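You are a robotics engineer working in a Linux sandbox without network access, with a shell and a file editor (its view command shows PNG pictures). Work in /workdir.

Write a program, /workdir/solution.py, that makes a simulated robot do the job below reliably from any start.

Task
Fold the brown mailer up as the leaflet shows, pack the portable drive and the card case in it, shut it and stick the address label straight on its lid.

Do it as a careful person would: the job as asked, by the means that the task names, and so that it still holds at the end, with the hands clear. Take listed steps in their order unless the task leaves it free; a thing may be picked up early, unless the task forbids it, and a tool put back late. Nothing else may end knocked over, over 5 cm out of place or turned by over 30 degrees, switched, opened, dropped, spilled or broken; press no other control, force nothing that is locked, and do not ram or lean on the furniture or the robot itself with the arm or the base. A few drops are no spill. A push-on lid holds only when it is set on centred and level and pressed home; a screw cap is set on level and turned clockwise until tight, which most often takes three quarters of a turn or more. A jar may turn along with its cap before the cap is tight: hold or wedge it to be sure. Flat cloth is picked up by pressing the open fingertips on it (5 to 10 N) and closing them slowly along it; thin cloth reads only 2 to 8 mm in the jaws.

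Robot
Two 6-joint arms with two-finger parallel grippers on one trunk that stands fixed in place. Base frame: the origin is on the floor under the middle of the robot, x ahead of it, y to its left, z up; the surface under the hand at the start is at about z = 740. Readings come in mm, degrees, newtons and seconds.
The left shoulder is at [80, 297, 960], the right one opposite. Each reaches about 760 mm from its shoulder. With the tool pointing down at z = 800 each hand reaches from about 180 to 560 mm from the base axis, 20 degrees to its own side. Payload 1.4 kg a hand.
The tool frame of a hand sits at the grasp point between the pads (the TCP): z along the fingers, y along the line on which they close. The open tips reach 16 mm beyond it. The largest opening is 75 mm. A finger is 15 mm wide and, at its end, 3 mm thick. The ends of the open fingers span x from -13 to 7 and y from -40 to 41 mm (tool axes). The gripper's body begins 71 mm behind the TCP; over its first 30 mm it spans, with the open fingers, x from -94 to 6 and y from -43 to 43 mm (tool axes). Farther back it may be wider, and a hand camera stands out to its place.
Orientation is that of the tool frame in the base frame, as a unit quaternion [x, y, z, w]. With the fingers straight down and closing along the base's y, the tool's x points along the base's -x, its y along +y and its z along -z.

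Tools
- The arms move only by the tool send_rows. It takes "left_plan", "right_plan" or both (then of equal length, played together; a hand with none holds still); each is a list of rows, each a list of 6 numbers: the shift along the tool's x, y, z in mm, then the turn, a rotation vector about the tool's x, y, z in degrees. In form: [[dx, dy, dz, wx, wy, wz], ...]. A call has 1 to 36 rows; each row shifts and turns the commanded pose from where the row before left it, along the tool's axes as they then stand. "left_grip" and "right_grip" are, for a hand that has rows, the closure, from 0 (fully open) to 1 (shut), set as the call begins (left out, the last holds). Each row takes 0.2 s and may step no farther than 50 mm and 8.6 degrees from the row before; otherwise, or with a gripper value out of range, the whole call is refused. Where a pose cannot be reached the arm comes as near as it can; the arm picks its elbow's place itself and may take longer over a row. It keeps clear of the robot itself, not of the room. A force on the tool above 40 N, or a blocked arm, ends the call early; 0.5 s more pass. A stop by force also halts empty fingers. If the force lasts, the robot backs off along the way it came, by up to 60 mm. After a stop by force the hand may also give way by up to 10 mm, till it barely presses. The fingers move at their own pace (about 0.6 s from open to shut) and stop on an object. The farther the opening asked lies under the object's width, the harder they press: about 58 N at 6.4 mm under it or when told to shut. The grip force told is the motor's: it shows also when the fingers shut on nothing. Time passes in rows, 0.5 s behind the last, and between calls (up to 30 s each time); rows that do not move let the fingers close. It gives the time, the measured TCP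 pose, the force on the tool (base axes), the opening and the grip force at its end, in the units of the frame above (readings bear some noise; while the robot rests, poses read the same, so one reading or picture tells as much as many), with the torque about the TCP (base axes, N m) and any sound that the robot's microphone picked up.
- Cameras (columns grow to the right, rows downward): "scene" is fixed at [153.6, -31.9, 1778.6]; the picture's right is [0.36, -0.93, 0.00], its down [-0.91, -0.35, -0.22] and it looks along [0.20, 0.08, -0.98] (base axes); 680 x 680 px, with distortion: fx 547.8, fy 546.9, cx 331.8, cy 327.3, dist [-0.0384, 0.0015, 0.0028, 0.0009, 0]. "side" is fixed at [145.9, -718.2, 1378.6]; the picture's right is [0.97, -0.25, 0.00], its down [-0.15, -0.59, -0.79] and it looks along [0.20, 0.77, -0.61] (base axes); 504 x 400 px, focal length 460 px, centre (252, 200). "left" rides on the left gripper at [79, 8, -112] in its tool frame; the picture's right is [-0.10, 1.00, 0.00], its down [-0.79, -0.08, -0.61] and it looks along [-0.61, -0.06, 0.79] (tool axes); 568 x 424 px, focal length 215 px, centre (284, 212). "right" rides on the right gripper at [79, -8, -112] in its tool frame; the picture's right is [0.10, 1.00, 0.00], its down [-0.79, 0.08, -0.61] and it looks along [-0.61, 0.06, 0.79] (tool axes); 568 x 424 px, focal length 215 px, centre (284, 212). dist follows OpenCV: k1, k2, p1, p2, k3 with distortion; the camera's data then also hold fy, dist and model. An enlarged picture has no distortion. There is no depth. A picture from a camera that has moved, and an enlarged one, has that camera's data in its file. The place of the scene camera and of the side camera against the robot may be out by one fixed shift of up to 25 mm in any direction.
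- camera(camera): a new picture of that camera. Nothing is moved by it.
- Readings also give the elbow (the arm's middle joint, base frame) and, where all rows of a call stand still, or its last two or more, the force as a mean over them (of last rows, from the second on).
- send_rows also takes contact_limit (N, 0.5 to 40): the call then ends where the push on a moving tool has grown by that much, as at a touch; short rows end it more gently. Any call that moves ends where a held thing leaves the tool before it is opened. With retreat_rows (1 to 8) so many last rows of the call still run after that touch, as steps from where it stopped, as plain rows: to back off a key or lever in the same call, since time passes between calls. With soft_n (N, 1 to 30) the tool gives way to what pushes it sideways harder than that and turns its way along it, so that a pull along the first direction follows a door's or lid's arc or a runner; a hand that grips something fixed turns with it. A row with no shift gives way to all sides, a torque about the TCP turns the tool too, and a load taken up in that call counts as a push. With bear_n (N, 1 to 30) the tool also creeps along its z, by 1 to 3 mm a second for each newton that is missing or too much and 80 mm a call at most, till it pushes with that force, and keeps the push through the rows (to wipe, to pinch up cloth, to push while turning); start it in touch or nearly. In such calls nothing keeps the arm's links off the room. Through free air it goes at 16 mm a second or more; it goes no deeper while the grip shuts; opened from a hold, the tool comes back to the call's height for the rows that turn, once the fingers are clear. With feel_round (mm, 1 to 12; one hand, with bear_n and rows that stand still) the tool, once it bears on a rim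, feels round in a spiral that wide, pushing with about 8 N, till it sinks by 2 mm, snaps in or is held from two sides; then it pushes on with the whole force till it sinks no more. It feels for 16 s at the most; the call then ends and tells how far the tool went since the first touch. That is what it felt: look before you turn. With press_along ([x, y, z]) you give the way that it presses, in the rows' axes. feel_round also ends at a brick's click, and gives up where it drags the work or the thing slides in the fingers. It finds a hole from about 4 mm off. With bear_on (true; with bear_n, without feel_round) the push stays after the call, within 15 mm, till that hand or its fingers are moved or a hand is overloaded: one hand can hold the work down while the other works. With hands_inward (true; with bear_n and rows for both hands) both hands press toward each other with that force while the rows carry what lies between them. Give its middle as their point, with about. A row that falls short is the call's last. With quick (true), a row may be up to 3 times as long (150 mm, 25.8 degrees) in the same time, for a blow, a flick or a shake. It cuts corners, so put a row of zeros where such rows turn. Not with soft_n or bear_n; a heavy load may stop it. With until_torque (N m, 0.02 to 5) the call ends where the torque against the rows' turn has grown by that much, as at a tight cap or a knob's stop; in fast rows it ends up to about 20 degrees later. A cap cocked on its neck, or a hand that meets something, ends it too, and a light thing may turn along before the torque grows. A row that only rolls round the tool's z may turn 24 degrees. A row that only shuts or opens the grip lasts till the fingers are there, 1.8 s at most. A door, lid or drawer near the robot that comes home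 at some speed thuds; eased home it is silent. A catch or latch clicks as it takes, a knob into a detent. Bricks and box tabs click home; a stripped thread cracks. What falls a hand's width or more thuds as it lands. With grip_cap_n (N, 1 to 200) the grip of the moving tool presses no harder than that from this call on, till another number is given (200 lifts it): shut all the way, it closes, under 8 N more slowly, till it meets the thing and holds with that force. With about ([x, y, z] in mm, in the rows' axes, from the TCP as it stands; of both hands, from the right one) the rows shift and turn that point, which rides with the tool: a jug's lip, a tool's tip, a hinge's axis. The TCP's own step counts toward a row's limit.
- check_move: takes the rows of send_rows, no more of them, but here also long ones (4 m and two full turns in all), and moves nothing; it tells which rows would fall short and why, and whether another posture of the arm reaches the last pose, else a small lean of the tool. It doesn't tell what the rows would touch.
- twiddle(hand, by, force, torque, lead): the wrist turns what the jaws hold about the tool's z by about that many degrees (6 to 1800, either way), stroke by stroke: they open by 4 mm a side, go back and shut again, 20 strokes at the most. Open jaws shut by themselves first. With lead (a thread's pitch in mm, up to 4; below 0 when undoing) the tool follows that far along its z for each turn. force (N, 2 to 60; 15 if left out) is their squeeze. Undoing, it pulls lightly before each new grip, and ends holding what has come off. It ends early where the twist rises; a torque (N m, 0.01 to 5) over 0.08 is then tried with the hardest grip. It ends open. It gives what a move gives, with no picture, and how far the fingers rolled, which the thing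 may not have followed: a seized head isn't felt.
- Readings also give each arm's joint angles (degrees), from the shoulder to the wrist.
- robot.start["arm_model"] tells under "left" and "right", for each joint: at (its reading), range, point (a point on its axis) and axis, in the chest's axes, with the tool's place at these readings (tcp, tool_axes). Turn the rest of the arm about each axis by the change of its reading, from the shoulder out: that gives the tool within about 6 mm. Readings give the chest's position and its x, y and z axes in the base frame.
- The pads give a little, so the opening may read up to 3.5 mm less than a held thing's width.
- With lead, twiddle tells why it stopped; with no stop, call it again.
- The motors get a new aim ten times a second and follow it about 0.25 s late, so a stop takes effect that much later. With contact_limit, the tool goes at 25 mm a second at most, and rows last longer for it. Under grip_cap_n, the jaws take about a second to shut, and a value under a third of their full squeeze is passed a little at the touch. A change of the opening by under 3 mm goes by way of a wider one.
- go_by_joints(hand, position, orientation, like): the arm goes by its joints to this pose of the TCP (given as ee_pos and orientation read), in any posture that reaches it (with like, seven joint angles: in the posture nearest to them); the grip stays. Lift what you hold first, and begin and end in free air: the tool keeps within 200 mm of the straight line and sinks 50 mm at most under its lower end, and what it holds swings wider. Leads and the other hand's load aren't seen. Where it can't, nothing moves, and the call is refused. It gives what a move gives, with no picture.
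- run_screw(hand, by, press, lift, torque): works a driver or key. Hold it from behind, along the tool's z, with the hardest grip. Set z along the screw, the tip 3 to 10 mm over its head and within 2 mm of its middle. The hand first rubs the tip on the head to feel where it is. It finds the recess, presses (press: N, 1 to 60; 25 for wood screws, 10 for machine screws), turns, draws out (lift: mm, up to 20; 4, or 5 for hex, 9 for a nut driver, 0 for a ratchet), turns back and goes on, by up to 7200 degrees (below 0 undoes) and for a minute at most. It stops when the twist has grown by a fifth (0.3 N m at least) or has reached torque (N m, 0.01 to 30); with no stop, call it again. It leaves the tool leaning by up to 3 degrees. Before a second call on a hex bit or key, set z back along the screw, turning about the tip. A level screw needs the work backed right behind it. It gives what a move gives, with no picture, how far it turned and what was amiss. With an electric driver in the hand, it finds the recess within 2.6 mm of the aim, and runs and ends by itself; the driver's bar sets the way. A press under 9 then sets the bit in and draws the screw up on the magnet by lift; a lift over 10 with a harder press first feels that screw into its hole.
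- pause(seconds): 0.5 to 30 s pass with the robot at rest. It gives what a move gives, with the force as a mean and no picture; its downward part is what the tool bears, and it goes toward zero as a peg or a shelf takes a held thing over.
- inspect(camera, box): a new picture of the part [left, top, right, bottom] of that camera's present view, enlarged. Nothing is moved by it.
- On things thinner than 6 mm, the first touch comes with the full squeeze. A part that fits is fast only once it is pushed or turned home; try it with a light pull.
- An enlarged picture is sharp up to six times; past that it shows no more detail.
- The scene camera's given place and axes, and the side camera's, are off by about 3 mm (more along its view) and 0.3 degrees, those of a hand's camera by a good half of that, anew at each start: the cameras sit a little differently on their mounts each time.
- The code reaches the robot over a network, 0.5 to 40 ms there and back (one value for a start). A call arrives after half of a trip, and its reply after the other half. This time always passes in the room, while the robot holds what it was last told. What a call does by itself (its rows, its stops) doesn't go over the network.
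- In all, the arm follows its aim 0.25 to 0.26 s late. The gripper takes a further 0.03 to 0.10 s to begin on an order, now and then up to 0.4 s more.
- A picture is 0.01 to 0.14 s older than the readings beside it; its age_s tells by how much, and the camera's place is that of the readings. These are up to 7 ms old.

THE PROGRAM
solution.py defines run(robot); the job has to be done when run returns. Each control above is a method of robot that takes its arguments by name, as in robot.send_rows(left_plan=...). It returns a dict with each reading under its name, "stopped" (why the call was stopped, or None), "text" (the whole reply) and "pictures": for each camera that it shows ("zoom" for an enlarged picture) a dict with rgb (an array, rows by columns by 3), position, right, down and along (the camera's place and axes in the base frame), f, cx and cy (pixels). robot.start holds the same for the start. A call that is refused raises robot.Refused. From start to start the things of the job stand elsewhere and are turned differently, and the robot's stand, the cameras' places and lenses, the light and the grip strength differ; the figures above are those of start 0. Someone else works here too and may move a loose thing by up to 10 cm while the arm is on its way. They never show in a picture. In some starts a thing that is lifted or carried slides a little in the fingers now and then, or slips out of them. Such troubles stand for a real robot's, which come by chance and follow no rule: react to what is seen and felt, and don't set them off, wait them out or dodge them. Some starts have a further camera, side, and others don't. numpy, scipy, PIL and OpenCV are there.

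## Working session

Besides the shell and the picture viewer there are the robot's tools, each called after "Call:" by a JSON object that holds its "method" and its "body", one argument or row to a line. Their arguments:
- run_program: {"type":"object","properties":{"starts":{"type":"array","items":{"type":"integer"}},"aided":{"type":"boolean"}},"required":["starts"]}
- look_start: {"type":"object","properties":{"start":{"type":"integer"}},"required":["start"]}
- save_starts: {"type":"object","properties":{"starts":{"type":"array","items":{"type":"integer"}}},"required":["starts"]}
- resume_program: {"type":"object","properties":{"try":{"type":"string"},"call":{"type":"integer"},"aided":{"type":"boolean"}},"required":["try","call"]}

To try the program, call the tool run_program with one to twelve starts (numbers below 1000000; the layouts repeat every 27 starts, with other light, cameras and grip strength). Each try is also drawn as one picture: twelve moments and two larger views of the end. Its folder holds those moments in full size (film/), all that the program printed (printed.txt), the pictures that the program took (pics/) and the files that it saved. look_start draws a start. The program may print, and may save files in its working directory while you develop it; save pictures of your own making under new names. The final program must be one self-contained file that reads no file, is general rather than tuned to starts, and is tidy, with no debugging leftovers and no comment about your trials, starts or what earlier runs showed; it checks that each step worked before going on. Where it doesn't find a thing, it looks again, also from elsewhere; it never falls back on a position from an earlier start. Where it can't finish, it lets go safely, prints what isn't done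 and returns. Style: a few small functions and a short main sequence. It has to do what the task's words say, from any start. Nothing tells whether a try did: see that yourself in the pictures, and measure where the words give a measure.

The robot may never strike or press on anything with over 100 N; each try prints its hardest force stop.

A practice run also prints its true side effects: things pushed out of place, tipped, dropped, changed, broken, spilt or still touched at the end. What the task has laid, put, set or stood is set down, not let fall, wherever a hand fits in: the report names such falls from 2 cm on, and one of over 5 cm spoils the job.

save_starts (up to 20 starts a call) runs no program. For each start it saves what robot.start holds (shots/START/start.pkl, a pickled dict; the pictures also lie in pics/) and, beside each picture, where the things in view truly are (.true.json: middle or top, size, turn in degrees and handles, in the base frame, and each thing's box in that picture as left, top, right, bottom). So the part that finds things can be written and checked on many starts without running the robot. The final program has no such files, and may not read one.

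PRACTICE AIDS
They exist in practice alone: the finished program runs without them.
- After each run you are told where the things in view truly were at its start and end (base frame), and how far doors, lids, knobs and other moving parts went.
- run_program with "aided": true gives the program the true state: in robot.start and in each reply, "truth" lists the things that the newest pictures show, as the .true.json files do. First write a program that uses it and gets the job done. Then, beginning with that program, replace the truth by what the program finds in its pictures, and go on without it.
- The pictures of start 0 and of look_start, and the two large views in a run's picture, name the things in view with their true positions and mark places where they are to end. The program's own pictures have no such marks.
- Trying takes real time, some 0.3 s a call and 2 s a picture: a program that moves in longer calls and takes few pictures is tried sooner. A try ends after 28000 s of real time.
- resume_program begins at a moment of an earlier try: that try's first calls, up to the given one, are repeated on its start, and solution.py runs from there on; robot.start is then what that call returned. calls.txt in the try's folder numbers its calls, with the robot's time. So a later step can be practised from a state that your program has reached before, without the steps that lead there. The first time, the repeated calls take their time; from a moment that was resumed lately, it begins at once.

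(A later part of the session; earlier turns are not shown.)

Call:
{"method": "run_program", "body": {
  "starts": [111,112,113,116,117,120,121,124,125,128,129,130],
  "aided": false
}}

```text
start 111: the program ran to its end; ended at 1450 s after 898 calls; force stops 0; side effects: none; picture: runs/090_start111/film.png
truly, at the start (base frame, mm): brown mailer middle [403.0, -113.0, 741.0], turned -104.0 degrees; portable drive middle [542.0, 182.0, 749.0], turned 175.0 degrees; brown mailer inside top [407.0, -114.0, 743.0], turned -104.0 degrees; card case middle [433.0, 234.0, 748.0], turned 1.0 degrees; address label middle [520.0, -426.0, 815.0], turned -100.0 degrees; brown mailer right outer wall middle [372.0, -239.0, 741.0], turned to 0.0 degrees (shut 90.0, open 0.0); brown mailer right front ear middle [285.0, -211.0, 741.0], turned to -0.0 degrees (shut 90.0, open 0.0); brown mailer right wall top middle [364.0, -273.0, 741.0], turned to 0.0 degrees (shut 90.0, open 0.0); brown mailer right inner wall middle [356.0, -307.0, 741.0], turned to 0.0 degrees (shut 90.0, open 0.0); brown mailer front wall middle [313.0, -91.0, 741.0], turned to 0.0 degrees (shut 90.0, open 0.0); brown mailer right back ear middle [463.0, -254.0, 741.0], turned to 0.0 degrees (shut 90.0, open 0.0); brown mailer back wall middle [493.0, -135.0, 741.0], turned to -0.0 degrees (shut 90.0, open 0.0); brown mailer right lid wing middle [557.0, -264.0, 741.0], turned to 0.0 degrees (shut 90.0, open 0.0); brown mailer left front ear middle [342.0, 27.0, 741.0], turned to -0.0 degrees (shut 90.0, open 0.0); brown mailer left outer wall middle [433.0, 13.0, 741.0], turned to 0.0 degrees (shut 90.0, open 0.0); brown mailer lid middle [582.0, -156.0, 741.0], turned to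 -0.0 degrees (shut 90.0, open 0.0)
truly, at the end (base frame, mm): brown mailer middle [491.0, -30.0, 741.0], turned -79.0 degrees; portable drive middle [504.0, -52.0, 752.0], turned -168.0 degrees; brown mailer inside top [495.0, -29.0, 743.0], turned -79.0 degrees; card case middle [488.0, 4.0, 751.0], turned 10.0 degrees; address label middle [498.0, -48.0, 805.0], turned -81.0 degrees; brown mailer right wall top middle [508.0, -123.0, 805.0], turned to 78.4 degrees (shut 90.0, open 0.0); brown mailer left wall top middle [473.0, 64.0, 805.0], turned to 87.3 degrees (shut 90.0, open 0.0); brown mailer right front ear middle [472.0, -130.0, 774.0], turned to 89.5 degrees (shut 90.0, open 0.0); brown mailer right outer wall middle [509.0, -127.0, 773.0], turned to 89.7 degrees (shut 90.0, open 0.0); brown mailer left outer wall middle [472.0, 67.0, 773.0], turned to 89.6 degrees (shut 90.0, open 0.0); brown mailer right inner wall middle [508.0, -120.0, 775.0], turned to 100.8 degrees (shut 90.0, open 0.0); brown mailer left back ear middle [506.0, 70.0, 771.0], turned to 89.6 degrees (shut 90.0, open 0.0); brown mailer right lid wing middle [506.0, -111.0, 779.0], turned to 100.5 degrees (shut 90.0, open 0.0); brown mailer left inner wall middle [474.0, 60.0, 774.0], turned to 92.1 degrees (shut 90.0, open 0.0); brown mailer left lid wing middle [476.0, 51.0, 779.0], turned to 101.5 degrees (shut 90.0, open 0.0); brown mailer left front ear middle [436.0, 57.0, 774.0], turned to 89.5 degrees (shut 90.0, open 0.0)
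truly, parts that move: brown mailer right outer wall turns from 90 (shut) to 0 (open) degrees: 0 at the start, -0.6 to 91.4 on the way, 89.7 at the end; brown mailer right front ear turns from 90 (shut) to 0 (open) degrees: -0 at the start, -16.1 to 137.9 on the way, 89.5 at the end; brown mailer right wall top turns from 90 (shut) to 0 (open) degrees: 0 at the start, -3.1 to 80.3 on the way, 78.4 at the end; brown mailer right inner wall turns from 90 (shut) to 0 (open) degrees: 0 at the start, 0 to 119.5 on the way, 100.8 at the end; brown mailer front wall turns from 90 (shut) to 0 (open) degrees: 0 at the start, 0 to 142.2 on the way, 84.3 at the end; brown mailer right back ear turns from 90 (shut) to 0 (open) degrees: 0 at the start, -14.8 to 138.5 on the way, 89.6 at the end; brown mailer back wall turns from 90 (shut) to 0 (open) degrees: -0 at the start, -0.3 to 100 on the way, 91.2 at the end; brown mailer right lid wing turns from 90 (shut) to 0 (open) degrees: 0 at the start, 0 to 169.4 on the way, 100.5 at the end

start 112: the program ran to its end; ended at 1422 s after 931 calls; force stops 0; side effects: none; picture: runs/090_start112/film.png
truly, at the start (base frame, mm): brown mailer middle [378.0, -70.0, 741.0], turned -84.0 degrees; portable drive middle [368.0, 294.0, 749.0], turned -139.0 degrees; brown mailer inside top [382.0, -70.0, 743.0], turned -84.0 degrees; card case middle [547.0, 204.0, 748.0], turned -45.0 degrees; address label middle [530.0, -338.0, 815.0], turned -78.0 degrees; brown mailer left wall top middle [362.0, 94.0, 741.0], turned to 0.0 degrees (shut 90.0, open 0.0); brown mailer left inner wall middle [358.0, 128.0, 741.0], turned to 0.0 degrees (shut 90.0, open 0.0); brown mailer left outer wall middle [365.0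, 59.0, 741.0], turned to 0.0 degrees (shut 90.0, open 0.0); brown mailer left front ear middle [275.0, 43.0, 741.0], turned to -0.0 degrees (shut 90.0, open 0.0); brown mailer left back ear middle [457.0, 61.0, 741.0], turned to 0.0 degrees (shut 90.0, open 0.0); brown mailer front wall middle [286.0, -79.0, 741.0], turned to 0.0 degrees (shut 90.0, open 0.0); brown mailer back wall middle [471.0, -61.0, 741.0], turned to -0.0 degrees (shut 90.0, open 0.0); purple receipt tray middle [335.0, -630.0, 757.0], turned 0.0 degrees; brown mailer left lid wing middle [552.0, 58.0, 741.0], turned to 0.0 degrees (shut 90.0, open 0.0); brown mailer right inner wall middle [398.0, -268.0, 741.0], turned to 0.0 degrees (shut 90.0, open 0.0); brown mailer lid middle [562.0, -52.0, 741.0], turned to -0.0 degrees (shut 90.0, open 0.0)
truly, at the end (base frame, mm): brown mailer middle [495.0, -27.0, 741.0], turned -79.0 degrees; portable drive middle [507.0, -54.0, 752.0], turned -168.0 degrees; brown mailer inside top [499.0, -26.0, 743.0], turned -79.0 degrees; card case middle [493.0, 4.0, 751.0], turned 11.0 degrees; address label middle [499.0, -42.0, 804.0], turned -80.0 degrees; label feeder middle [567.0, -331.0, 777.0], turned -78.0 degrees; brown mailer right wall top middle [513.0, -120.0, 805.0], turned to 87.8 degrees (shut 90.0, open 0.0); brown mailer right front ear middle [477.0, -128.0, 774.0], turned to 89.5 degrees (shut 90.0, open 0.0); brown mailer left wall top middle [477.0, 66.0, 805.0], turned to 78.8 degrees (shut 90.0, open 0.0); brown mailer right outer wall middle [514.0, -124.0, 773.0], turned to 89.6 degrees (shut 90.0, open 0.0); brown mailer right inner wall middle [513.0, -117.0, 774.0], turned to 91.5 degrees (shut 90.0, open 0.0); brown mailer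 left outer wall middle [476.0, 70.0, 773.0], turned to 89.7 degrees (shut 90.0, open 0.0); brown mailer right lid wing middle [511.0, -108.0, 779.0], turned to 100.6 degrees (shut 90.0, open 0.0); brown mailer left back ear middle [510.0, 73.0, 771.0], turned to 89.6 degrees (shut 90.0, open 0.0); brown mailer left inner wall middle [477.0, 63.0, 775.0], turned to 100.4 degrees (shut 90.0, open 0.0); brown mailer left lid wing middle [479.0, 53.0, 779.0], turned to 102.5 degrees (shut 90.0, open 0.0)
truly, parts that move: brown mailer left wall top turns from 90 (shut) to 0 (open) degrees: 0 at the start, 0 to 80.5 on the way, 78.8 at the end; brown mailer left inner wall turns from 90 (shut) to 0 (open) degrees: 0 at the start, -0.1 to 137.4 on the way, 100.4 at the end; brown mailer left outer wall turns from 90 (shut) to 0 (open) degrees: 0 at the start, -0.1 to 90.5 on the way, 89.7 at the end; brown mailer left front ear turns from 90 (shut) to 0 (open) degrees: -0 at the start, -21.3 to 136.9 on the way, 89.5 at the end; brown mailer left back ear turns from 90 (shut) to 0 (open) degrees: 0 at the start, -19.2 to 135.6 on the way, 89.6 at the end; brown mailer front wall turns from 90 (shut) to 0 (open) degrees: 0 at the start, 0 to 144 on the way, 84.4 at the end; brown mailer back wall turns from 90 (shut) to 0 (open) degrees: -0 at the start, -0.3 to 98.4 on the way, 91.2 at the end; brown mailer left lid wing turns from 90 (shut) to 0 (open) degrees: 0 at the start, -27.4 to 171.1 on the way, 102.5 at the end

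start 113: the program ran to its end; ended at 1456 s after 945 calls; force stops 0; side effects: none; picture: runs/090_start113/film.png
truly, at the start (base frame, mm): brown mailer middle [281.0, -129.0, 741.0], turned -89.0 degrees; portable drive middle [320.0, 276.0, 749.0], turned -84.0 degrees; brown mailer inside top [285.0, -129.0, 743.0], turned -89.0 degrees; card case middle [411.0, 79.0, 748.0], turned 82.0 degrees; address label middle [379.0, -441.0, 815.0], turned -84.0 degrees; brown mailer right outer wall middle [283.0, -259.0, 741.0], turned to 0.0 degrees (shut 90.0, open 0.0); brown mailer right wall top middle [283.0, -294.0, 741.0], turned to 0.0 degrees (shut 90.0, open 0.0); brown mailer right back ear middle [374.0, -250.0, 741.0], turned to 0.0 degrees (shut 90.0, open 0.0); brown mailer right inner wall middle [284.0, -328.0, 741.0], turned to 0.0 degrees (shut 90.0, open 0.0); brown mailer right front ear middle [191.0, -253.0, 741.0], turned to -0.0 degrees (shut 90.0, open 0.0); brown mailer back wall middle [374.0, -128.0, 741.0], turned to -0.0 degrees (shut 90.0, open 0.0); brown mailer right lid wing middle [468.0, -237.0, 741.0], turned to 0.0 degrees (shut 90.0, open 0.0); brown mailer front wall middle [188.0, -130.0, 741.0], turned to 0.0 degrees (shut 90.0, open 0.0); label feeder middle [417.0, -437.0, 777.0], turned -84.0 degrees; brown mailer lid middle [465.0, -126.0, 741.0], turned to -0.0 degrees (shut 90.0, open 0.0); brown mailer left outer wall middle [279.0, 1.0, 741.0], turned to 0.0 degrees (shut 90.0, open 0.0)
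truly, at the end (base frame, mm): brown mailer middle [492.0, -25.0, 741.0], turned -79.0 degrees; portable drive middle [509.0, -48.0, 752.0], turned 12.0 degrees; card case middle [490.0, 10.0, 751.0], turned -168.0 degrees; address label middle [500.0, -44.0, 804.0], turned -80.0 degrees; brown mailer left wall top middle [473.0, 68.0, 805.0], turned to 90.0 degrees (shut 90.0, open 0.0); brown mailer right wall top middle [511.0, -119.0, 805.0], turned to 83.7 degrees (shut 90.0, open 0.0); brown mailer right front ear middle [474.0, -126.0, 774.0], turned to 89.5 degrees (shut 90.0, open 0.0); brown mailer right outer wall middle [511.0, -122.0, 773.0], turned to 89.6 degrees (shut 90.0, open 0.0); brown mailer left outer wall middle [473.0, 71.0, 773.0], turned to 89.6 degrees (shut 90.0, open 0.0); brown mailer left back ear middle [506.0, 74.0, 771.0], turned to 89.6 degrees (shut 90.0, open 0.0); brown mailer right inner wall middle [510.0, -115.0, 774.0], turned to 95.6 degrees (shut 90.0, open 0.0); brown mailer left inner wall middle [474.0, 64.0, 774.0], turned to 89.4 degrees (shut 90.0, open 0.0); brown mailer right lid wing middle [508.0, -106.0, 779.0], turned to 101.3 degrees (shut 90.0, open 0.0); brown mailer left lid wing middle [476.0, 56.0, 779.0], turned to 99.9 degrees (shut 90.0, open 0.0); brown mailer left front ear middle [437.0, 61.0, 774.0], turned to 89.5 degrees (shut 90.0, open 0.0); brown mailer right back ear middle [543.0, -112.0, 771.0], turned to 89.6 degrees (shut 90.0, open 0.0)
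truly, parts that move: brown mailer right outer wall turns from 90 (shut) to 0 (open) degrees: 0 at the start, -2.4 to 91.6 on the way, 89.6 at the end; brown mailer right wall top turns from 90 (shut) to 0 (open) degrees: 0 at the start, -0.2 to 85.4 on the way, 83.7 at the end; brown mailer right back ear turns from 90 (shut) to 0 (open) degrees: 0 at the start, -13.8 to 133.4 on the way, 89.6 at the end; brown mailer right inner wall turns from 90 (shut) to 0 (open) degrees: 0 at the start, 0 to 121.1 on the way, 95.6 at the end; brown mailer right front ear turns from 90 (shut) to 0 (open) degrees: -0 at the start, -18.5 to 136.3 on the way, 89.5 at the end; brown mailer back wall turns from 90 (shut) to 0 (open) degrees: -0 at the start, -0.1 to 99.5 on the way, 91.2 at the end; brown mailer right lid wing turns from 90 (shut) to 0 (open) degrees: 0 at the start, 0 to 169.6 on the way, 101.3 at the end; brown mailer front wall turns from 90 (shut) to 0 (open) degrees: 0 at the start, 0 to 143 on the way, 84.5 at the end

start 116: the program ran to its end; ended at 1541 s after 979 calls; force stops 0; side effects: none; picture: runs/090_start116/film.png
truly, at the start (base frame, mm): brown mailer middle [425.0, -101.0, 741.0], turned -115.0 degrees; portable drive middle [513.0, 216.0, 749.0], turned -132.0 degrees; brown mailer inside top [429.0, -103.0, 743.0], turned -115.0 degrees; card case middle [627.0, 162.0, 748.0], turned -90.0 degrees; address label middle [444.0, -459.0, 815.0], turned -61.0 degrees; brown mailer right outer wall middle [370.0, -219.0, 741.0], turned to 0.0 degrees (shut 90.0, open 0.0); brown mailer right front ear middle [290.0, -173.0, 741.0], turned to -0.0 degrees (shut 90.0, open 0.0); brown mailer right wall top middle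 [355.0, -250.0, 741.0], turned to 0.0 degrees (shut 90.0, open 0.0); brown mailer right inner wall middle [340.0, -281.0, 741.0], turned to 0.0 degrees (shut 90.0, open 0.0); brown mailer front wall middle [342.0, -61.0, 741.0], turned to 0.0 degrees (shut 90.0, open 0.0); brown mailer right back ear middle [456.0, -251.0, 741.0], turned to 0.0 degrees (shut 90.0, open 0.0); brown mailer back wall middle [510.0, -141.0, 741.0], turned to -0.0 degrees (shut 90.0, open 0.0); brown mailer right lid wing middle [546.0, -280.0, 741.0], turned to 0.0 degrees (shut 90.0, open 0.0); brown mailer left front ear middle [395.0, 49.0, 741.0], turned to -0.0 degrees (shut 90.0, open 0.0); brown mailer left outer wall middle [481.0, 16.0, 741.0], turned to 0.0 degrees (shut 90.0, open 0.0); brown mailer lid middle [592.0, -180.0, 741.0], turned to -0.0 degrees (shut 90.0, open 0.0)
truly, at the end (base frame, mm): brown mailer middle [494.0, -25.0, 741.0], turned -79.0 degrees; portable drive middle [501.0, -53.0, 752.0], turned -168.0 degrees; brown mailer inside top [498.0, -25.0, 743.0], turned -79.0 degrees; card case middle [490.0, 9.0, 751.0], turned 11.0 degrees; address label middle [503.0, -43.0, 804.0], turned -79.0 degrees; brown mailer right wall top middle [513.0, -119.0, 805.0], turned to 80.2 degrees (shut 90.0, open 0.0); brown mailer left wall top middle [475.0, 68.0, 805.0], turned to 83.7 degrees (shut 90.0, open 0.0); brown mailer right front ear middle [476.0, -126.0, 774.0], turned to 89.5 degrees (shut 90.0, open 0.0); brown mailer right outer wall middle [514.0, -122.0, 773.0], turned to 89.6 degrees (shut 90.0, open 0.0); brown mailer left outer wall middle [475.0, 71.0, 773.0], turned to 89.6 degrees (shut 90.0, open 0.0); brown mailer right inner wall middle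 [512.0, -115.0, 775.0], turned to 99.0 degrees (shut 90.0, open 0.0); brown mailer left back ear middle [508.0, 74.0, 771.0], turned to 89.6 degrees (shut 90.0, open 0.0); brown mailer left inner wall middle [476.0, 64.0, 774.0], turned to 95.6 degrees (shut 90.0, open 0.0); brown mailer right lid wing middle [511.0, -106.0, 779.0], turned to 100.8 degrees (shut 90.0, open 0.0); brown mailer left lid wing middle [478.0, 56.0, 779.0], turned to 100.4 degrees (shut 90.0, open 0.0); brown mailer left front ear middle [439.0, 61.0, 774.0], turned to 89.5 degrees (shut 90.0, open 0.0)
truly, parts that move: brown mailer right outer wall turns from 90 (shut) to 0 (open) degrees: 0 at the start, -0.4 to 91.5 on the way, 89.6 at the end; brown mailer right front ear turns from 90 (shut) to 0 (open) degrees: -0 at the start, -12.9 to 137 on the way, 89.5 at the end; brown mailer right wall top turns from 90 (shut) to 0 (open) degrees: 0 at the start, -0.2 to 82.1 on the way, 80.2 at the end; brown mailer right inner wall turns from 90 (shut) to 0 (open) degrees: 0 at the start, 0 to 121 on the way, 99 at the end; brown mailer front wall turns from 90 (shut) to 0 (open) degrees: 0 at the start, 0 to 141 on the way, 84 at the end; brown mailer right back ear turns from 90 (shut) to 0 (open) degrees: 0 at the start, -14.3 to 136.9 on the way, 89.6 at the end; brown mailer back wall turns from 90 (shut) to 0 (open) degrees: -0 at the start, -0.1 to 99 on the way, 91.2 at the end; brown mailer right lid wing turns from 90 (shut) to 0 (open) degrees: 0 at the start, 0 to 168.5 on the way, 100.8 at the end
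Backing off, as stopped in row 1 (left hand): the held thing left the tool; the commanded pose is now the measured one.

start 117: the program ran to its end; ended at 1549 s after 986 calls; force stops 0; side effects: none; picture: runs/090_start117/film.png
truly, at the start (base frame, mm): brown mailer middle [392.0, 158.0, 741.0], turned -116.0 degrees; portable drive middle [354.0, 428.0, 749.0], turned -162.0 degrees; brown mailer inside top [396.0, 157.0, 743.0], turned -116.0 degrees; card case middle [674.0, 297.0, 748.0], turned -25.0 degrees; address label middle [420.0, -326.0, 815.0], turned -66.0 degrees; brown mailer right inner wall middle [306.0, -21.0, 741.0], turned to 0.0 degrees (shut 90.0, open 0.0); brown mailer right wall top middle [321.0, 10.0, 741.0], turned to 0.0 degrees (shut 90.0, open 0.0); brown mailer right outer wall middle [336.0, 41.0, 741.0], turned to 0.0 degrees (shut 90.0, open 0.0); brown mailer right front ear middle [257.0, 88.0, 741.0], turned to -0.0 degrees (shut 90.0, open 0.0); brown mailer front wall middle [309.0, 199.0, 741.0], turned to 0.0 degrees (shut 90.0, open 0.0); brown mailer left front ear middle [363.0, 308.0, 741.0], turned to -0.0 degrees (shut 90.0, open 0.0); brown mailer right back ear middle [422.0, 8.0, 741.0], turned to 0.0 degrees (shut 90.0, open 0.0); brown mailer left outer wall middle [449.0, 275.0, 741.0], turned to 0.0 degrees (shut 90.0, open 0.0); brown mailer left wall top middle [464.0, 307.0, 741.0], turned to 0.0 degrees (shut 90.0, open 0.0); brown mailer left inner wall middle [479.0, 338.0, 741.0], turned to 0.0 degrees (shut 90.0, open 0.0); brown mailer right lid wing middle [512.0, -22.0, 741.0], turned to 0.0 degrees (shut 90.0, open 0.0)
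truly, at the end (base frame, mm): brown mailer middle [494.0, -29.0, 741.0], turned -79.0 degrees; brown mailer inside top [498.0, -28.0, 743.0], turned -79.0 degrees; card case middle [489.0, 9.0, 751.0], turned 9.0 degrees; address label middle [502.0, -46.0, 804.0], turned -79.0 degrees; label feeder middle [455.0, -310.0, 777.0], turned -66.0 degrees; brown mailer right wall top middle [512.0, -122.0, 805.0], turned to 87.1 degrees (shut 90.0, open 0.0); brown mailer right front ear middle [476.0, -129.0, 774.0], turned to 89.5 degrees (shut 90.0, open 0.0); brown mailer left wall top middle [475.0, 65.0, 805.0], turned to 84.1 degrees (shut 90.0, open 0.0); brown mailer right outer wall middle [513.0, -125.0, 773.0], turned to 89.6 degrees (shut 90.0, open 0.0); brown mailer right inner wall middle [512.0, -118.0, 774.0], turned to 92.3 degrees (shut 90.0, open 0.0); brown mailer right lid wing middle [510.0, -110.0, 779.0], turned to 100.1 degrees (shut 90.0, open 0.0); brown mailer left outer wall middle [475.0, 68.0, 773.0], turned to 89.6 degrees (shut 90.0, open 0.0); brown mailer left back ear middle [508.0, 71.0, 771.0], turned to 89.6 degrees (shut 90.0, open 0.0); brown mailer left inner wall middle [476.0, 61.0, 774.0], turned to 95.3 degrees (shut 90.0, open 0.0); brown mailer left lid wing middle [478.0, 52.0, 779.0], turned to 100.9 degrees (shut 90.0, open 0.0); brown mailer left front ear middle [439.0, 58.0, 774.0], turned to 89.5 degrees (shut 90.0, open 0.0)
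truly, parts that move: brown mailer right inner wall turns from 90 (shut) to 0 (open) degrees: 0 at the start, 0 to 120.4 on the way, 92.3 at the end; brown mailer right wall top turns from 90 (shut) to 0 (open) degrees: 0 at the start, -2 to 89.2 on the way, 87.1 at the end; brown mailer right outer wall turns from 90 (shut) to 0 (open) degrees: 0 at the start, -3.5 to 91.6 on the way, 89.6 at the end; brown mailer right front ear turns from 90 (shut) to 0 (open) degrees: -0 at the start, -16.9 to 138.4 on the way, 89.5 at the end; brown mailer front wall turns from 90 (shut) to 0 (open) degrees: 0 at the start, 0 to 142.4 on the way, 84.3 at the end; brown mailer left front ear turns from 90 (shut) to 0 (open) degrees: -0 at the start, -16.9 to 136.7 on the way, 89.5 at the end; brown mailer right back ear turns from 90 (shut) to 0 (open) degrees: 0 at the start, -16.5 to 135.4 on the way, 89.6 at the end; brown mailer left outer wall turns from 90 (shut) to 0 (open) degrees: 0 at the start, -0.1 to 90.4 on the way, 89.6 at the end

start 120: the program ran to its end; ended at 1619 s after 1027 calls; force stops 0; side effects: none; picture: runs/090_start120/film.png
truly, at the start (base frame, mm): brown mailer middle [381.0, -165.0, 741.0], turned -65.0 degrees; portable drive middle [399.0, 198.0, 749.0], turned -52.0 degrees; brown mailer inside top [384.0, -163.0, 743.0], turned -65.0 degrees; card case middle [540.0, 107.0, 748.0], turned -118.0 degrees; address label middle [569.0, -391.0, 815.0], turned -92.0 degrees; brown mailer left inner wall middle [296.0, 15.0, 741.0], turned to 0.0 degrees (shut 90.0, open 0.0); brown mailer front wall middle [297.0, -204.0, 741.0], turned to 0.0 degrees (shut 90.0, open 0.0); brown mailer left wall top middle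 [311.0, -16.0, 741.0], turned to 0.0 degrees (shut 90.0, open 0.0); brown mailer right front ear middle [350.0, -315.0, 741.0], turned to -0.0 degrees (shut 90.0, open 0.0); brown mailer left outer wall middle [325.0, -47.0, 741.0], turned to 0.0 degrees (shut 90.0, open 0.0); brown mailer right outer wall middle [436.0, -282.0, 741.0], turned to 0.0 degrees (shut 90.0, open 0.0); brown mailer left front ear middle [246.0, -93.0, 741.0], turned to -0.0 degrees (shut 90.0, open 0.0); brown mailer left back ear middle [412.0, -15.0, 741.0], turned to 0.0 degrees (shut 90.0, open 0.0); brown mailer right wall top middle [451.0, -314.0, 741.0], turned to 0.0 degrees (shut 90.0, open 0.0); brown mailer back wall middle [465.0, -125.0, 741.0], turned to -0.0 degrees (shut 90.0, open 0.0); brown mailer right inner wall middle [465.0, -345.0, 741.0], turned to 0.0 degrees (shut 90.0, open 0.0)
truly, at the end (base frame, mm): brown mailer middle [493.0, -25.0, 741.0], turned -79.0 degrees; portable drive middle [505.0, -44.0, 752.0], turned 10.0 degrees; brown mailer inside top [497.0, -24.0, 743.0], turned -79.0 degrees; address label middle [499.0, -42.0, 805.0], turned -80.0 degrees; brown mailer right wall top middle [511.0, -119.0, 805.0], turned to 78.7 degrees (shut 90.0, open 0.0); brown mailer left wall top middle [475.0, 68.0, 805.0], turned to 82.2 degrees (shut 90.0, open 0.0); brown mailer right front ear middle [474.0, -126.0, 774.0], turned to 89.5 degrees (shut 90.0, open 0.0); brown mailer right outer wall middle [511.0, -122.0, 773.0], turned to 89.7 degrees (shut 90.0, open 0.0); brown mailer left outer wall middle [474.0, 72.0, 773.0], turned to 89.6 degrees (shut 90.0, open 0.0); brown mailer right inner wall middle [510.0, -115.0, 775.0], turned to 100.5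 degrees (shut 90.0, open 0.0); brown mailer left inner wall middle [475.0, 65.0, 774.0], turned to 97.1 degrees (shut 90.0, open 0.0); brown mailer right lid wing middle [509.0, -106.0, 779.0], turned to 101.7 degrees (shut 90.0, open 0.0); brown mailer left lid wing middle [477.0, 56.0, 779.0], turned to 99.9 degrees (shut 90.0, open 0.0); brown mailer left front ear middle [438.0, 61.0, 774.0], turned to 89.5 degrees (shut 90.0, open 0.0); brown mailer right back ear middle [544.0, -112.0, 771.0], turned to 89.6 degrees (shut 90.0, open 0.0); label feeder middle [607.0, -392.0, 777.0], turned -92.0 degrees
truly, parts that move: brown mailer left inner wall turns from 90 (shut) to 0 (open) degrees: 0 at the start, -0.1 to 110.5 on the way, 97.1 at the end; brown mailer front wall turns from 90 (shut) to 0 (open) degrees: 0 at the start, 0 to 143.5 on the way, 83.9 at the end; brown mailer left wall top turns from 90 (shut) to 0 (open) degrees: 0 at the start, -3.1 to 88.4 on the way, 82.2 at the end; brown mailer right front ear turns from 90 (shut) to 0 (open) degrees: -0 at the start, -20 to 137.5 on the way, 89.5 at the end; brown mailer left outer wall turns from 90 (shut) to 0 (open) degrees: 0 at the start, -0.1 to 90.4 on the way, 89.6 at the end; brown mailer right outer wall turns from 90 (shut) to 0 (open) degrees: 0 at the start, -0.2 to 91.4 on the way, 89.7 at the end; brown mailer left front ear turns from 90 (shut) to 0 (open) degrees: -0 at the start, -20 to 133.3 on the way, 89.5 at the end; brown mailer left back ear turns from 90 (shut) to 0 (open) degrees: 0 at the start, -14.6 to 133.5 on the way, 89.6 at the end
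Backing off, as stopped in row 1 (left hand): the held thing left the tool; the commanded pose is now the measured one.

start 121: the program ran to its end; ended at 1454 s after 911 calls; force stops 0; side effects: none; picture: runs/090_start121/film.png
truly, at the start (base frame, mm): brown mailer middle [353.0, -158.0, 741.0], turned -96.0 degrees; portable drive middle [575.0, 100.0, 749.0], turned -40.0 degrees; brown mailer inside top [357.0, -158.0, 743.0], turned -96.0 degrees; card case middle [331.0, 190.0, 748.0], turned 18.0 degrees; address label middle [415.0, -452.0, 815.0], turned -112.0 degrees; brown mailer left front ear middle [276.0, -26.0, 741.0], turned to -0.0 degrees (shut 90.0, open 0.0); brown mailer left wall top middle [372.0, 6.0, 741.0], turned to 0.0 degrees (shut 90.0, open 0.0); brown mailer left inner wall middle [376.0, 40.0, 741.0], turned to 0.0 degrees (shut 90.0, open 0.0); brown mailer left outer wall middle [368.0, -29.0, 741.0], turned to 0.0 degrees (shut 90.0, open 0.0); brown mailer right outer wall middle [339.0, -287.0, 741.0], turned to 0.0 degrees (shut 90.0, open 0.0); brown mailer right front ear middle [248.0, -269.0, 741.0], turned to -0.0 degrees (shut 90.0, open 0.0); brown mailer right wall top middle [335.0, -322.0, 741.0], turned to 0.0 degrees (shut 90.0, open 0.0); brown mailer front wall middle [261.0, -147.0, 741.0], turned to 0.0 degrees (shut 90.0, open 0.0); brown mailer right back ear middle [431.0, -290.0, 741.0], turned to 0.0 degrees (shut 90.0, open 0.0); brown mailer right inner wall middle [331.0, -356.0, 741.0], turned to 0.0 degrees (shut 90.0, open 0.0); brown mailer left back ear middle [458.0, -46.0, 741.0], turned to 0.0 degrees (shut 90.0, open 0.0)
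truly, at the end (base frame, mm): brown mailer middle [494.0, -23.0, 741.0], turned -78.0 degrees; portable drive middle [508.0, -49.0, 752.0], turned 13.0 degrees; brown mailer inside top [498.0, -22.0, 743.0], turned -78.0 degrees; card case middle [490.0, 13.0, 751.0], turned 12.0 degrees; address label middle [502.0, -41.0, 804.0], turned -80.0 degrees; brown mailer left wall top middle [474.0, 71.0, 805.0], turned to 87.4 degrees (shut 90.0, open 0.0); brown mailer right wall top middle [513.0, -116.0, 805.0], turned to 86.4 degrees (shut 90.0, open 0.0); brown mailer right front ear middle [477.0, -123.0, 774.0], turned to 89.5 degrees (shut 90.0, open 0.0); brown mailer left outer wall middle [474.0, 74.0, 773.0], turned to 89.6 degrees (shut 90.0, open 0.0); brown mailer left back ear middle [507.0, 77.0, 771.0], turned to 89.6 degrees (shut 90.0, open 0.0); brown mailer left inner wall middle [475.0, 67.0, 774.0], turned to 92.0 degrees (shut 90.0, open 0.0); brown mailer right outer wall middle [514.0, -119.0, 773.0], turned to 89.6 degrees (shut 90.0, open 0.0); brown mailer left lid wing middle [477.0, 58.0, 779.0], turned to 102.8 degrees (shut 90.0, open 0.0); brown mailer left front ear middle [438.0, 63.0, 774.0], turned to 89.5 degrees (shut 90.0, open 0.0); brown mailer right inner wall middle [513.0, -112.0, 774.0], turned to 93.0 degrees (shut 90.0, open 0.0); brown mailer right lid wing middle [511.0, -104.0, 779.0], turned to 100.5 degrees (shut 90.0, open 0.0)
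truly, parts that move: brown mailer left front ear turns from 90 (shut) to 0 (open) degrees: -0 at the start, -21.4 to 136.2 on the way, 89.5 at the end; brown mailer left wall top turns from 90 (shut) to 0 (open) degrees: 0 at the start, -3.6 to 91.2 on the way, 87.4 at the end; brown mailer left inner wall turns from 90 (shut) to 0 (open) degrees: 0 at the start, -0.2 to 111.5 on the way, 92 at the end; brown mailer left outer wall turns from 90 (shut) to 0 (open) degrees: 0 at the start, -0.1 to 90.4 on the way, 89.6 at the end; brown mailer right outer wall turns from 90 (shut) to 0 (open) degrees: 0 at the start, -0.9 to 90.6 on the way, 89.6 at the end; brown mailer right front ear turns from 90 (shut) to 0 (open) degrees: -0 at the start, -21.4 to 136.3 on the way, 89.5 at the end; brown mailer right wall top turns from 90 (shut) to 0 (open) degrees: 0 at the start, -0.2 to 89.3 on the way, 86.4 at the end; brown mailer front wall turns from 90 (shut) to 0 (open) degrees: 0 at the start, 0 to 144 on the way, 84.3 at the end

start 124: the program ran to its end; ended at 1670 s after 1057 calls; force stops 1, the hardest at 40 N; side effects: none; picture: runs/090_start124/film.png
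truly, at the start (base frame, mm): brown mailer middle [317.0, 56.0, 741.0], turned -92.0 degrees; portable drive middle [606.0, 262.0, 749.0], turned -62.0 degrees; brown mailer inside top [321.0, 56.0, 743.0], turned -92.0 degrees; card case middle [496.0, 349.0, 748.0], turned -157.0 degrees; address label middle [505.0, -278.0, 815.0], turned -106.0 degrees; brown mailer right front ear middle [222.0, -64.0, 741.0], turned to -0.0 degrees (shut 90.0, open 0.0); brown mailer right outer wall middle [314.0, -74.0, 741.0], turned to 0.0 degrees (shut 90.0, open 0.0); brown mailer right wall top middle [313.0, -109.0, 741.0], turned to 0.0 degrees (shut 90.0, open 0.0); brown mailer right inner wall middle [312.0, -143.0, 741.0], turned to 0.0 degrees (shut 90.0, open 0.0); brown mailer front wall middle [224.0, 59.0, 741.0], turned to 0.0 degrees (shut 90.0, open 0.0); brown mailer right back ear middle [405.0, -69.0, 741.0], turned to 0.0 degrees (shut 90.0, open 0.0); brown mailer left wall top middle [321.0, 221.0, 741.0], turned to 0.0 degrees (shut 90.0, open 0.0); brown mailer left inner wall middle [322.0, 255.0, 741.0], turned to 0.0 degrees (shut 90.0, open 0.0); brown mailer left outer wall middle [321.0, 186.0, 741.0], turned to 0.0 degrees (shut 90.0, open 0.0); brown mailer back wall middle [410.0, 54.0, 741.0], turned to -0.0 degrees (shut 90.0, open 0.0); brown mailer left front ear middle [229.0, 181.0, 741.0], turned to -0.0 degrees (shut 90.0, open 0.0)
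truly, at the end (base frame, mm): brown mailer middle [493.0, -21.0, 741.0], turned -79.0 degrees; portable drive middle [507.0, -45.0, 752.0], turned 11.0 degrees; brown mailer inside top [497.0, -20.0, 743.0], turned -79.0 degrees; card case middle [493.0, 14.0, 751.0], turned -169.0 degrees; address label middle [509.0, -35.0, 804.0], turned -78.0 degrees; label feeder middle [542.0, -289.0, 777.0], turned -106.0 degrees; brown mailer right wall top middle [512.0, -115.0, 805.0], turned to 84.1 degrees (shut 90.0, open 0.0); brown mailer right front ear middle [476.0, -122.0, 774.0], turned to 89.5 degrees (shut 90.0, open 0.0); brown mailer left wall top middle [475.0, 72.0, 805.0], turned to 85.3 degrees (shut 90.0, open 0.0); brown mailer right outer wall middle [513.0, -118.0, 773.0], turned to 89.6 degrees (shut 90.0, open 0.0); brown mailer right inner wall middle [511.0, -111.0, 774.0], turned to 95.2 degrees (shut 90.0, open 0.0); brown mailer left outer wall middle [474.0, 75.0, 773.0], turned to 89.6 degrees (shut 90.0, open 0.0); brown mailer left back ear middle [508.0, 79.0, 771.0], turned to 89.6 degrees (shut 90.0, open 0.0); brown mailer right lid wing middle [510.0, -101.0, 779.0], turned to 103.1 degrees (shut 90.0, open 0.0); brown mailer left inner wall middle [475.0, 68.0, 774.0], turned to 94.1 degrees (shut 90.0, open 0.0); brown mailer left lid wing middle [477.0, 60.0, 779.0], turned to 100.6 degrees (shut 90.0, open 0.0)
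truly, parts that move: brown mailer right front ear turns from 90 (shut) to 0 (open) degrees: -0 at the start, -18.7 to 138.2 on the way, 89.5 at the end; brown mailer right outer wall turns from 90 (shut) to 0 (open) degrees: 0 at the start, -1.7 to 91.8 on the way, 89.6 at the end; brown mailer right wall top turns from 90 (shut) to 0 (open) degrees: 0 at the start, -0.9 to 86.9 on the way, 84.1 at the end; brown mailer right inner wall turns from 90 (shut) to 0 (open) degrees: 0 at the start, 0 to 121.3 on the way, 95.2 at the end; brown mailer front wall turns from 90 (shut) to 0 (open) degrees: 0 at the start, 0 to 143 on the way, 84.2 at the end; brown mailer right back ear turns from 90 (shut) to 0 (open) degrees: 0 at the start, -12.3 to 135.8 on the way, 89.6 at the end; brown mailer left wall top turns from 90 (shut) to 0 (open) degrees: 0 at the start, -5.1 to 87.3 on the way, 85.3 at the end; brown mailer left inner wall turns from 90 (shut) to 0 (open) degrees: 0 at the start, 0 to 133.3 on the way, 94.1 at the end
Backing off, as stopped in row 18 (left hand): the force on the tool passed its limit at 40 N (the readings are from after the stop); the commanded pose is now the measured one.

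start 125: the program ran to its end; ended at 1469 s after 927 calls; force stops 0; side effects: none; picture: runs/090_start125/film.png
truly, at the start (base frame, mm): brown mailer middle [377.0, -102.0, 741.0], turned -80.0 degrees; portable drive middle [297.0, 257.0, 749.0], turned 34.0 degrees; brown mailer inside top [381.0, -101.0, 743.0], turned -80.0 degrees; card case middle [523.0, 148.0, 748.0], turned 61.0 degrees; address label middle [476.0, -432.0, 815.0], turned -92.0 degrees; brown mailer left inner wall middle [341.0, 94.0, 741.0], turned to 0.0 degrees (shut 90.0, open 0.0); brown mailer right front ear middle [309.0, -239.0, 741.0], turned to -0.0 degrees (shut 90.0, open 0.0); brown mailer left wall top middle [347.0, 60.0, 741.0], turned to 0.0 degrees (shut 90.0, open 0.0); brown mailer right outer wall middle [400.0, -230.0, 741.0], turned to 0.0 degrees (shut 90.0, open 0.0); brown mailer left outer wall middle [354.0, 26.0, 741.0], turned to 0.0 degrees (shut 90.0, open 0.0); brown mailer right wall top middle [406.0, -264.0, 741.0], turned to 0.0 degrees (shut 90.0, open 0.0); brown mailer left front ear middle [265.0, 2.0, 741.0], turned to -0.0 degrees (shut 90.0, open 0.0); brown mailer front wall middle [286.0, -119.0, 741.0], turned to 0.0 degrees (shut 90.0, open 0.0); brown mailer right inner wall middle [413.0, -298.0, 741.0], turned to 0.0 degrees (shut 90.0, open 0.0); brown mailer left back ear middle [445.0, 35.0, 741.0], turned to 0.0 degrees (shut 90.0, open 0.0); brown mailer right back ear middle [489.0, -206.0, 741.0], turned to 0.0 degrees (shut 90.0, open 0.0)
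truly, at the end (base frame, mm): brown mailer middle [491.0, -30.0, 741.0], turned -79.0 degrees; portable drive middle [508.0, -51.0, 752.0], turned 11.0 degrees; brown mailer inside top [495.0, -30.0, 743.0], turned -79.0 degrees; card case middle [491.0, 4.0, 751.0], turned 11.0 degrees; address label middle [498.0, -50.0, 804.0], turned -81.0 degrees; brown mailer right wall top middle [509.0, -124.0, 805.0], turned to 78.7 degrees (shut 90.0, open 0.0); brown mailer left wall top middle [473.0, 63.0, 805.0], turned to 87.4 degrees (shut 90.0, open 0.0); brown mailer right front ear middle [473.0, -131.0, 774.0], turned to 89.5 degrees (shut 90.0, open 0.0); brown mailer right outer wall middle [510.0, -127.0, 773.0], turned to 89.7 degrees (shut 90.0, open 0.0); brown mailer right inner wall middle [508.0, -120.0, 775.0], turned to 100.5 degrees (shut 90.0, open 0.0); brown mailer left outer wall middle [473.0, 66.0, 773.0], turned to 89.6 degrees (shut 90.0, open 0.0); brown mailer left back ear middle [506.0, 69.0, 771.0], turned to 89.6 degrees (shut 90.0, open 0.0); brown mailer right lid wing middle [507.0, -112.0, 779.0], turned to 100.8 degrees (shut 90.0, open 0.0); brown mailer left inner wall middle [474.0, 59.0, 774.0], turned to 91.9 degrees (shut 90.0, open 0.0); brown mailer left lid wing middle [476.0, 51.0, 779.0], turned to 101.0 degrees (shut 90.0, open 0.0); brown mailer left front ear middle [437.0, 56.0, 774.0], turned to 89.5 degrees (shut 90.0, open 0.0)
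truly, parts that move: brown mailer left inner wall turns from 90 (shut) to 0 (open) degrees: 0 at the start, -0.1 to 134.7 on the way, 91.9 at the end; brown mailer right front ear turns from 90 (shut) to 0 (open) degrees: -0 at the start, -16.6 to 136.6 on the way, 89.5 at the end; brown mailer left wall top turns from 90 (shut) to 0 (open) degrees: 0 at the start, -5.1 to 89.6 on the way, 87.4 at the end; brown mailer right outer wall turns from 90 (shut) to 0 (open) degrees: 0 at the start, -0.2 to 90.6 on the way, 89.7 at the end; brown mailer left outer wall turns from 90 (shut) to 0 (open) degrees: 0 at the start, -0.1 to 90.4 on the way, 89.6 at the end; brown mailer right wall top turns from 90 (shut) to 0 (open) degrees: 0 at the start, -0.3 to 81.2 on the way, 78.7 at the end; brown mailer left front ear turns from 90 (shut) to 0 (open) degrees: -0 at the start, -16.6 to 136.9 on the way, 89.5 at the end; brown mailer front wall turns from 90 (shut) to 0 (open) degrees: 0 at the start, 0 to 142.3 on the way, 84.4 at the end

start 128: the program ran to its end; ended at 1505 s after 966 calls; force stops 0; side effects: none; picture: runs/090_start128/film.png
truly, at the start (base frame, mm): brown mailer middle [412.0, -22.0, 741.0], turned -77.0 degrees; portable drive middle [405.0, 276.0, 749.0], turned 18.0 degrees; brown mailer inside top [416.0, -21.0, 743.0], turned -77.0 degrees; card case middle [615.0, 345.0, 748.0], turned -71.0 degrees; address label middle [522.0, -383.0, 815.0], turned -91.0 degrees; brown mailer left front ear middle [295.0, 76.0, 741.0], turned to -0.0 degrees (shut 90.0, open 0.0); brown mailer left wall top middle [375.0, 139.0, 741.0], turned to 0.0 degrees (shut 90.0, open 0.0); brown mailer right front ear middle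 [351.0, -162.0, 741.0], turned to -0.0 degrees (shut 90.0, open 0.0); brown mailer front wall middle [322.0, -43.0, 741.0], turned to 0.0 degrees (shut 90.0, open 0.0); brown mailer left inner wall middle [367.0, 172.0, 741.0], turned to 0.0 degrees (shut 90.0, open 0.0); brown mailer left outer wall middle [383.0, 105.0, 741.0], turned to 0.0 degrees (shut 90.0, open 0.0); brown mailer right outer wall middle [442.0, -148.0, 741.0], turned to 0.0 degrees (shut 90.0, open 0.0); brown mailer right wall top middle [450.0, -182.0, 741.0], turned to 0.0 degrees (shut 90.0, open 0.0); brown mailer left back ear middle [474.0, 118.0, 741.0], turned to 0.0 degrees (shut 90.0, open 0.0); brown mailer right inner wall middle [458.0, -216.0, 741.0], turned to 0.0 degrees (shut 90.0, open 0.0); brown mailer right back ear middle [530.0, -120.0, 741.0], turned to 0.0 degrees (shut 90.0, open 0.0)
truly, at the end (base frame, mm): brown mailer middle [492.0, -24.0, 741.0], turned -79.0 degrees; portable drive middle [504.0, -48.0, 752.0], turned 11.0 degrees; brown mailer inside top [496.0, -23.0, 743.0], turned -79.0 degrees; card case middle [489.0, 9.0, 751.0], turned 7.0 degrees; address label middle [496.0, -42.0, 804.0], turned -80.0 degrees; brown mailer right wall top middle [510.0, -117.0, 805.0], turned to 81.5 degrees (shut 90.0, open 0.0); brown mailer left wall top middle [475.0, 70.0, 805.0], turned to 84.1 degrees (shut 90.0, open 0.0); brown mailer right front ear middle [473.0, -124.0, 774.0], turned to 89.5 degrees (shut 90.0, open 0.0); brown mailer right outer wall middle [511.0, -120.0, 773.0], turned to 89.6 degrees (shut 90.0, open 0.0); brown mailer right inner wall middle [509.0, -113.0, 774.0], turned to 97.7 degrees (shut 90.0, open 0.0); brown mailer left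 outer wall middle [474.0, 73.0, 773.0], turned to 89.6 degrees (shut 90.0, open 0.0); brown mailer left back ear middle [508.0, 76.0, 771.0], turned to 89.6 degrees (shut 90.0, open 0.0); brown mailer right lid wing middle [508.0, -105.0, 779.0], turned to 100.5 degrees (shut 90.0, open 0.0); label feeder middle [560.0, -384.0, 777.0], turned -91.0 degrees; brown mailer left inner wall middle [475.0, 66.0, 774.0], turned to 95.2 degrees (shut 90.0, open 0.0); brown mailer left lid wing middle [477.0, 57.0, 779.0], turned to 102.7 degrees (shut 90.0, open 0.0)
truly, parts that move: brown mailer left front ear turns from 90 (shut) to 0 (open) degrees: -0 at the start, -25.3 to 137.5 on the way, 89.5 at the end; brown mailer left wall top turns from 90 (shut) to 0 (open) degrees: 0 at the start, 0 to 86 on the way, 84.1 at the end; brown mailer right front ear turns from 90 (shut) to 0 (open) degrees: -0 at the start, -25.3 to 138 on the way, 89.5 at the end; brown mailer front wall turns from 90 (shut) to 0 (open) degrees: 0 at the start, 0 to 145.4 on the way, 84.1 at the end; brown mailer left inner wall turns from 90 (shut) to 0 (open) degrees: 0 at the start, -0.1 to 123.3 on the way, 95.2 at the end; brown mailer left outer wall turns from 90 (shut) to 0 (open) degrees: 0 at the start, -0.1 to 90.4 on the way, 89.6 at the end; brown mailer right outer wall turns from 90 (shut) to 0 (open) degrees: 0 at the start, -3.1 to 91.5 on the way, 89.6 at the end; brown mailer right wall top turns from 90 (shut) to 0 (open) degrees: 0 at the start, -5 to 83.8 on the way, 81.5 at the end

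start 129: the program ran to its end; ended at 1516 s after 966 calls; force stops 0; side effects: none; picture: runs/090_start129/film.png
truly, at the start (base frame, mm): brown mailer middle [403.0, 48.0, 741.0], turned -124.0 degrees; portable drive middle [409.0, 285.0, 749.0], turned -118.0 degrees; brown mailer inside top [406.0, 45.0, 743.0], turned -124.0 degrees; card case middle [567.0, 292.0, 748.0], turned 13.0 degrees; address label middle [542.0, -365.0, 815.0], turned -58.0 degrees; brown mailer right wall top middle [312.0, -90.0, 741.0], turned to 0.0 degrees (shut 90.0, open 0.0); brown mailer right outer wall middle [331.0, -61.0, 741.0], turned to 0.0 degrees (shut 90.0, open 0.0); brown mailer right inner wall middle [293.0, -118.0, 741.0], turned to 0.0 degrees (shut 90.0, open 0.0); brown mailer right back ear middle [411.0, -105.0, 741.0], turned to 0.0 degrees (shut 90.0, open 0.0); brown mailer right front ear middle [259.0, -4.0, 741.0], turned to -0.0 degrees (shut 90.0, open 0.0); brown mailer right lid wing middle [496.0, -147.0, 741.0], turned to 0.0 degrees (shut 90.0, open 0.0); brown mailer back wall middle [480.0, -4.0, 741.0], turned to -0.0 degrees (shut 90.0, open 0.0); brown mailer front wall middle [326.0, 99.0, 741.0], turned to 0.0 degrees (shut 90.0, open 0.0); brown mailer lid middle [556.0, -55.0, 741.0], turned to -0.0 degrees (shut 90.0, open 0.0); brown mailer left outer wall middle [475.0, 156.0, 741.0], turned to 0.0 degrees (shut 90.0, open 0.0); brown mailer left back ear middle [547.0, 99.0, 741.0], turned to 0.0 degrees (shut 90.0, open 0.0)
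truly, at the end (base frame, mm): brown mailer middle [493.0, -27.0, 741.0], turned -79.0 degrees; portable drive middle [502.0, -50.0, 752.0], turned -169.0 degrees; brown mailer inside top [497.0, -26.0, 743.0], turned -79.0 degrees; card case middle [491.0, 7.0, 751.0], turned 10.0 degrees; address label middle [504.0, -44.0, 804.0], turned -80.0 degrees; brown mailer right wall top middle [511.0, -121.0, 805.0], turned to 78.0 degrees (shut 90.0, open 0.0); label feeder middle [574.0, -345.0, 777.0], turned -58.0 degrees; brown mailer left wall top middle [475.0, 66.0, 805.0], turned to 88.5 degrees (shut 90.0, open 0.0); brown mailer right front ear middle [475.0, -128.0, 774.0], turned to 89.5 degrees (shut 90.0, open 0.0); brown mailer right outer wall middle [512.0, -124.0, 773.0], turned to 89.7 degrees (shut 90.0, open 0.0); brown mailer right inner wall middle [511.0, -117.0, 775.0], turned to 101.2 degrees (shut 90.0, open 0.0); brown mailer left outer wall middle [475.0, 70.0, 773.0], turned to 89.6 degrees (shut 90.0, open 0.0); brown mailer left back ear middle [508.0, 73.0, 771.0], turned to 89.6 degrees (shut 90.0, open 0.0); brown mailer right lid wing middle [509.0, -108.0, 779.0], turned to 101.7 degrees (shut 90.0, open 0.0); brown mailer left inner wall middle [476.0, 63.0, 774.0], turned to 90.9 degrees (shut 90.0, open 0.0); brown mailer left front ear middle [439.0, 59.0, 774.0], turned to 89.5 degrees (shut 90.0, open 0.0)
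truly, parts that move: brown mailer right wall top turns from 90 (shut) to 0 (open) degrees: 0 at the start, -0.6 to 80.1 on the way, 78 at the end; brown mailer right outer wall turns from 90 (shut) to 0 (open) degrees: 0 at the start, -0.1 to 91.4 on the way, 89.7 at the end; brown mailer right inner wall turns from 90 (shut) to 0 (open) degrees: 0 at the start, 0 to 121.6 on the way, 101.2 at the end; brown mailer right back ear turns from 90 (shut) to 0 (open) degrees: 0 at the start, -15.4 to 137 on the way, 89.6 at the end; brown mailer right front ear turns from 90 (shut) to 0 (open) degrees: -0 at the start, -20.9 to 137.2 on the way, 89.5 at the end; brown mailer right lid wing turns from 90 (shut) to 0 (open) degrees: 0 at the start, 0 to 170.6 on the way, 101.7 at the end; brown mailer back wall turns from 90 (shut) to 0 (open) degrees: -0 at the start, -0.1 to 99.6 on the way, 91.2 at the end; brown mailer front wall turns from 90 (shut) to 0 (open) degrees: 0 at the start, 0 to 143.9 on the way, 84.4 at the end

start 130: the program ran to its end; ended at 1454 s after 940 calls; force stops 0; side effects: none; picture: runs/090_start130/film.png
truly, at the start (base frame, mm): brown mailer middle [321.0, -113.0, 741.0], turned -64.0 degrees; portable drive middle [279.0, 159.0, 749.0], turned 173.0 degrees; brown mailer inside top [325.0, -111.0, 743.0], turned -64.0 degrees; card case middle [492.0, 266.0, 748.0], turned 137.0 degrees; address label middle [415.0, -512.0, 815.0], turned -77.0 degrees; brown mailer left wall top middle [249.0, 36.0, 741.0], turned to 0.0 degrees (shut 90.0, open 0.0); brown mailer left outer wall middle [265.0, 4.0, 741.0], turned to 0.0 degrees (shut 90.0, open 0.0); brown mailer right wall top middle [393.0,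 -261.0, 741.0], turned to 0.0 degrees (shut 90.0, open 0.0); brown mailer left inner wall middle [235.0, 67.0, 741.0], turned to 0.0 degrees (shut 90.0, open 0.0); brown mailer right inner wall middle [408.0, -292.0, 741.0], turned to 0.0 degrees (shut 90.0, open 0.0); brown mailer right outer wall middle [378.0, -230.0, 741.0], turned to 0.0 degrees (shut 90.0, open 0.0); brown mailer left back ear middle [350.0, 37.0, 741.0], turned to 0.0 degrees (shut 90.0, open 0.0); brown mailer right front ear middle [292.0, -263.0, 741.0], turned to -0.0 degrees (shut 90.0, open 0.0); brown mailer left front ear middle [185.0, -42.0, 741.0], turned to -0.0 degrees (shut 90.0, open 0.0); brown mailer right back ear middle [457.0, -183.0, 741.0], turned to 0.0 degrees (shut 90.0, open 0.0); brown mailer back wall middle [405.0, -72.0, 741.0], turned to -0.0 degrees (shut 90.0, open 0.0)
truly, at the end (base frame, mm): brown mailer middle [494.0, -25.0, 741.0], turned -79.0 degrees; portable drive middle [509.0, -48.0, 752.0], turned -169.0 degrees; brown mailer inside top [497.0, -24.0, 743.0], turned -79.0 degrees; card case middle [490.0, 10.0, 751.0], turned -169.0 degrees; address label middle [503.0, -48.0, 804.0], turned -80.0 degrees; brown mailer left wall top middle [475.0, 68.0, 805.0], turned to 79.6 degrees (shut 90.0, open 0.0); brown mailer right wall top middle [512.0, -118.0, 805.0], turned to 78.8 degrees (shut 90.0, open 0.0); brown mailer right front ear middle [476.0, -126.0, 775.0], turned to 89.5 degrees (shut 90.0, open 0.0); brown mailer left outer wall middle [474.0, 72.0, 773.0], turned to 89.6 degrees (shut 90.0, open 0.0); brown mailer left back ear middle [508.0, 75.0, 771.0], turned to 89.6 degrees (shut 90.0, open 0.0); brown mailer left inner wall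 middle [476.0, 65.0, 775.0], turned to 99.7 degrees (shut 90.0, open 0.0); brown mailer right outer wall middle [513.0, -121.0, 773.0], turned to 89.7 degrees (shut 90.0, open 0.0); brown mailer right inner wall middle [512.0, -114.0, 775.0], turned to 100.4 degrees (shut 90.0, open 0.0); brown mailer left lid wing middle [478.0, 56.0, 779.0], turned to 101.1 degrees (shut 90.0, open 0.0); brown mailer left front ear middle [438.0, 61.0, 775.0], turned to 89.5 degrees (shut 90.0, open 0.0); brown mailer right lid wing middle [510.0, -106.0, 779.0], turned to 100.8 degrees (shut 90.0, open 0.0)
truly, parts that move: brown mailer left wall top turns from 90 (shut) to 0 (open) degrees: 0 at the start, -3.3 to 88.8 on the way, 79.6 at the end; brown mailer left outer wall turns from 90 (shut) to 0 (open) degrees: 0 at the start, -0.1 to 90.4 on the way, 89.6 at the end; brown mailer right wall top turns from 90 (shut) to 0 (open) degrees: 0 at the start, -0.2 to 81.2 on the way, 78.8 at the end; brown mailer left inner wall turns from 90 (shut) to 0 (open) degrees: 0 at the start, -0.1 to 111.7 on the way, 99.7 at the end; brown mailer right inner wall turns from 90 (shut) to 0 (open) degrees: 0 at the start, 0 to 126.5 on the way, 100.4 at the end; brown mailer right outer wall turns from 90 (shut) to 0 (open) degrees: 0 at the start, -1.4 to 90.4 on the way, 89.7 at the end; brown mailer left back ear turns from 90 (shut) to 0 (open) degrees: 0 at the start, -12.8 to 136 on the way, 89.6 at the end; brown mailer right front ear turns from 90 (shut) to 0 (open) degrees: -0 at the start, -22.9 to 134.5 on the way, 89.5 at the end
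```

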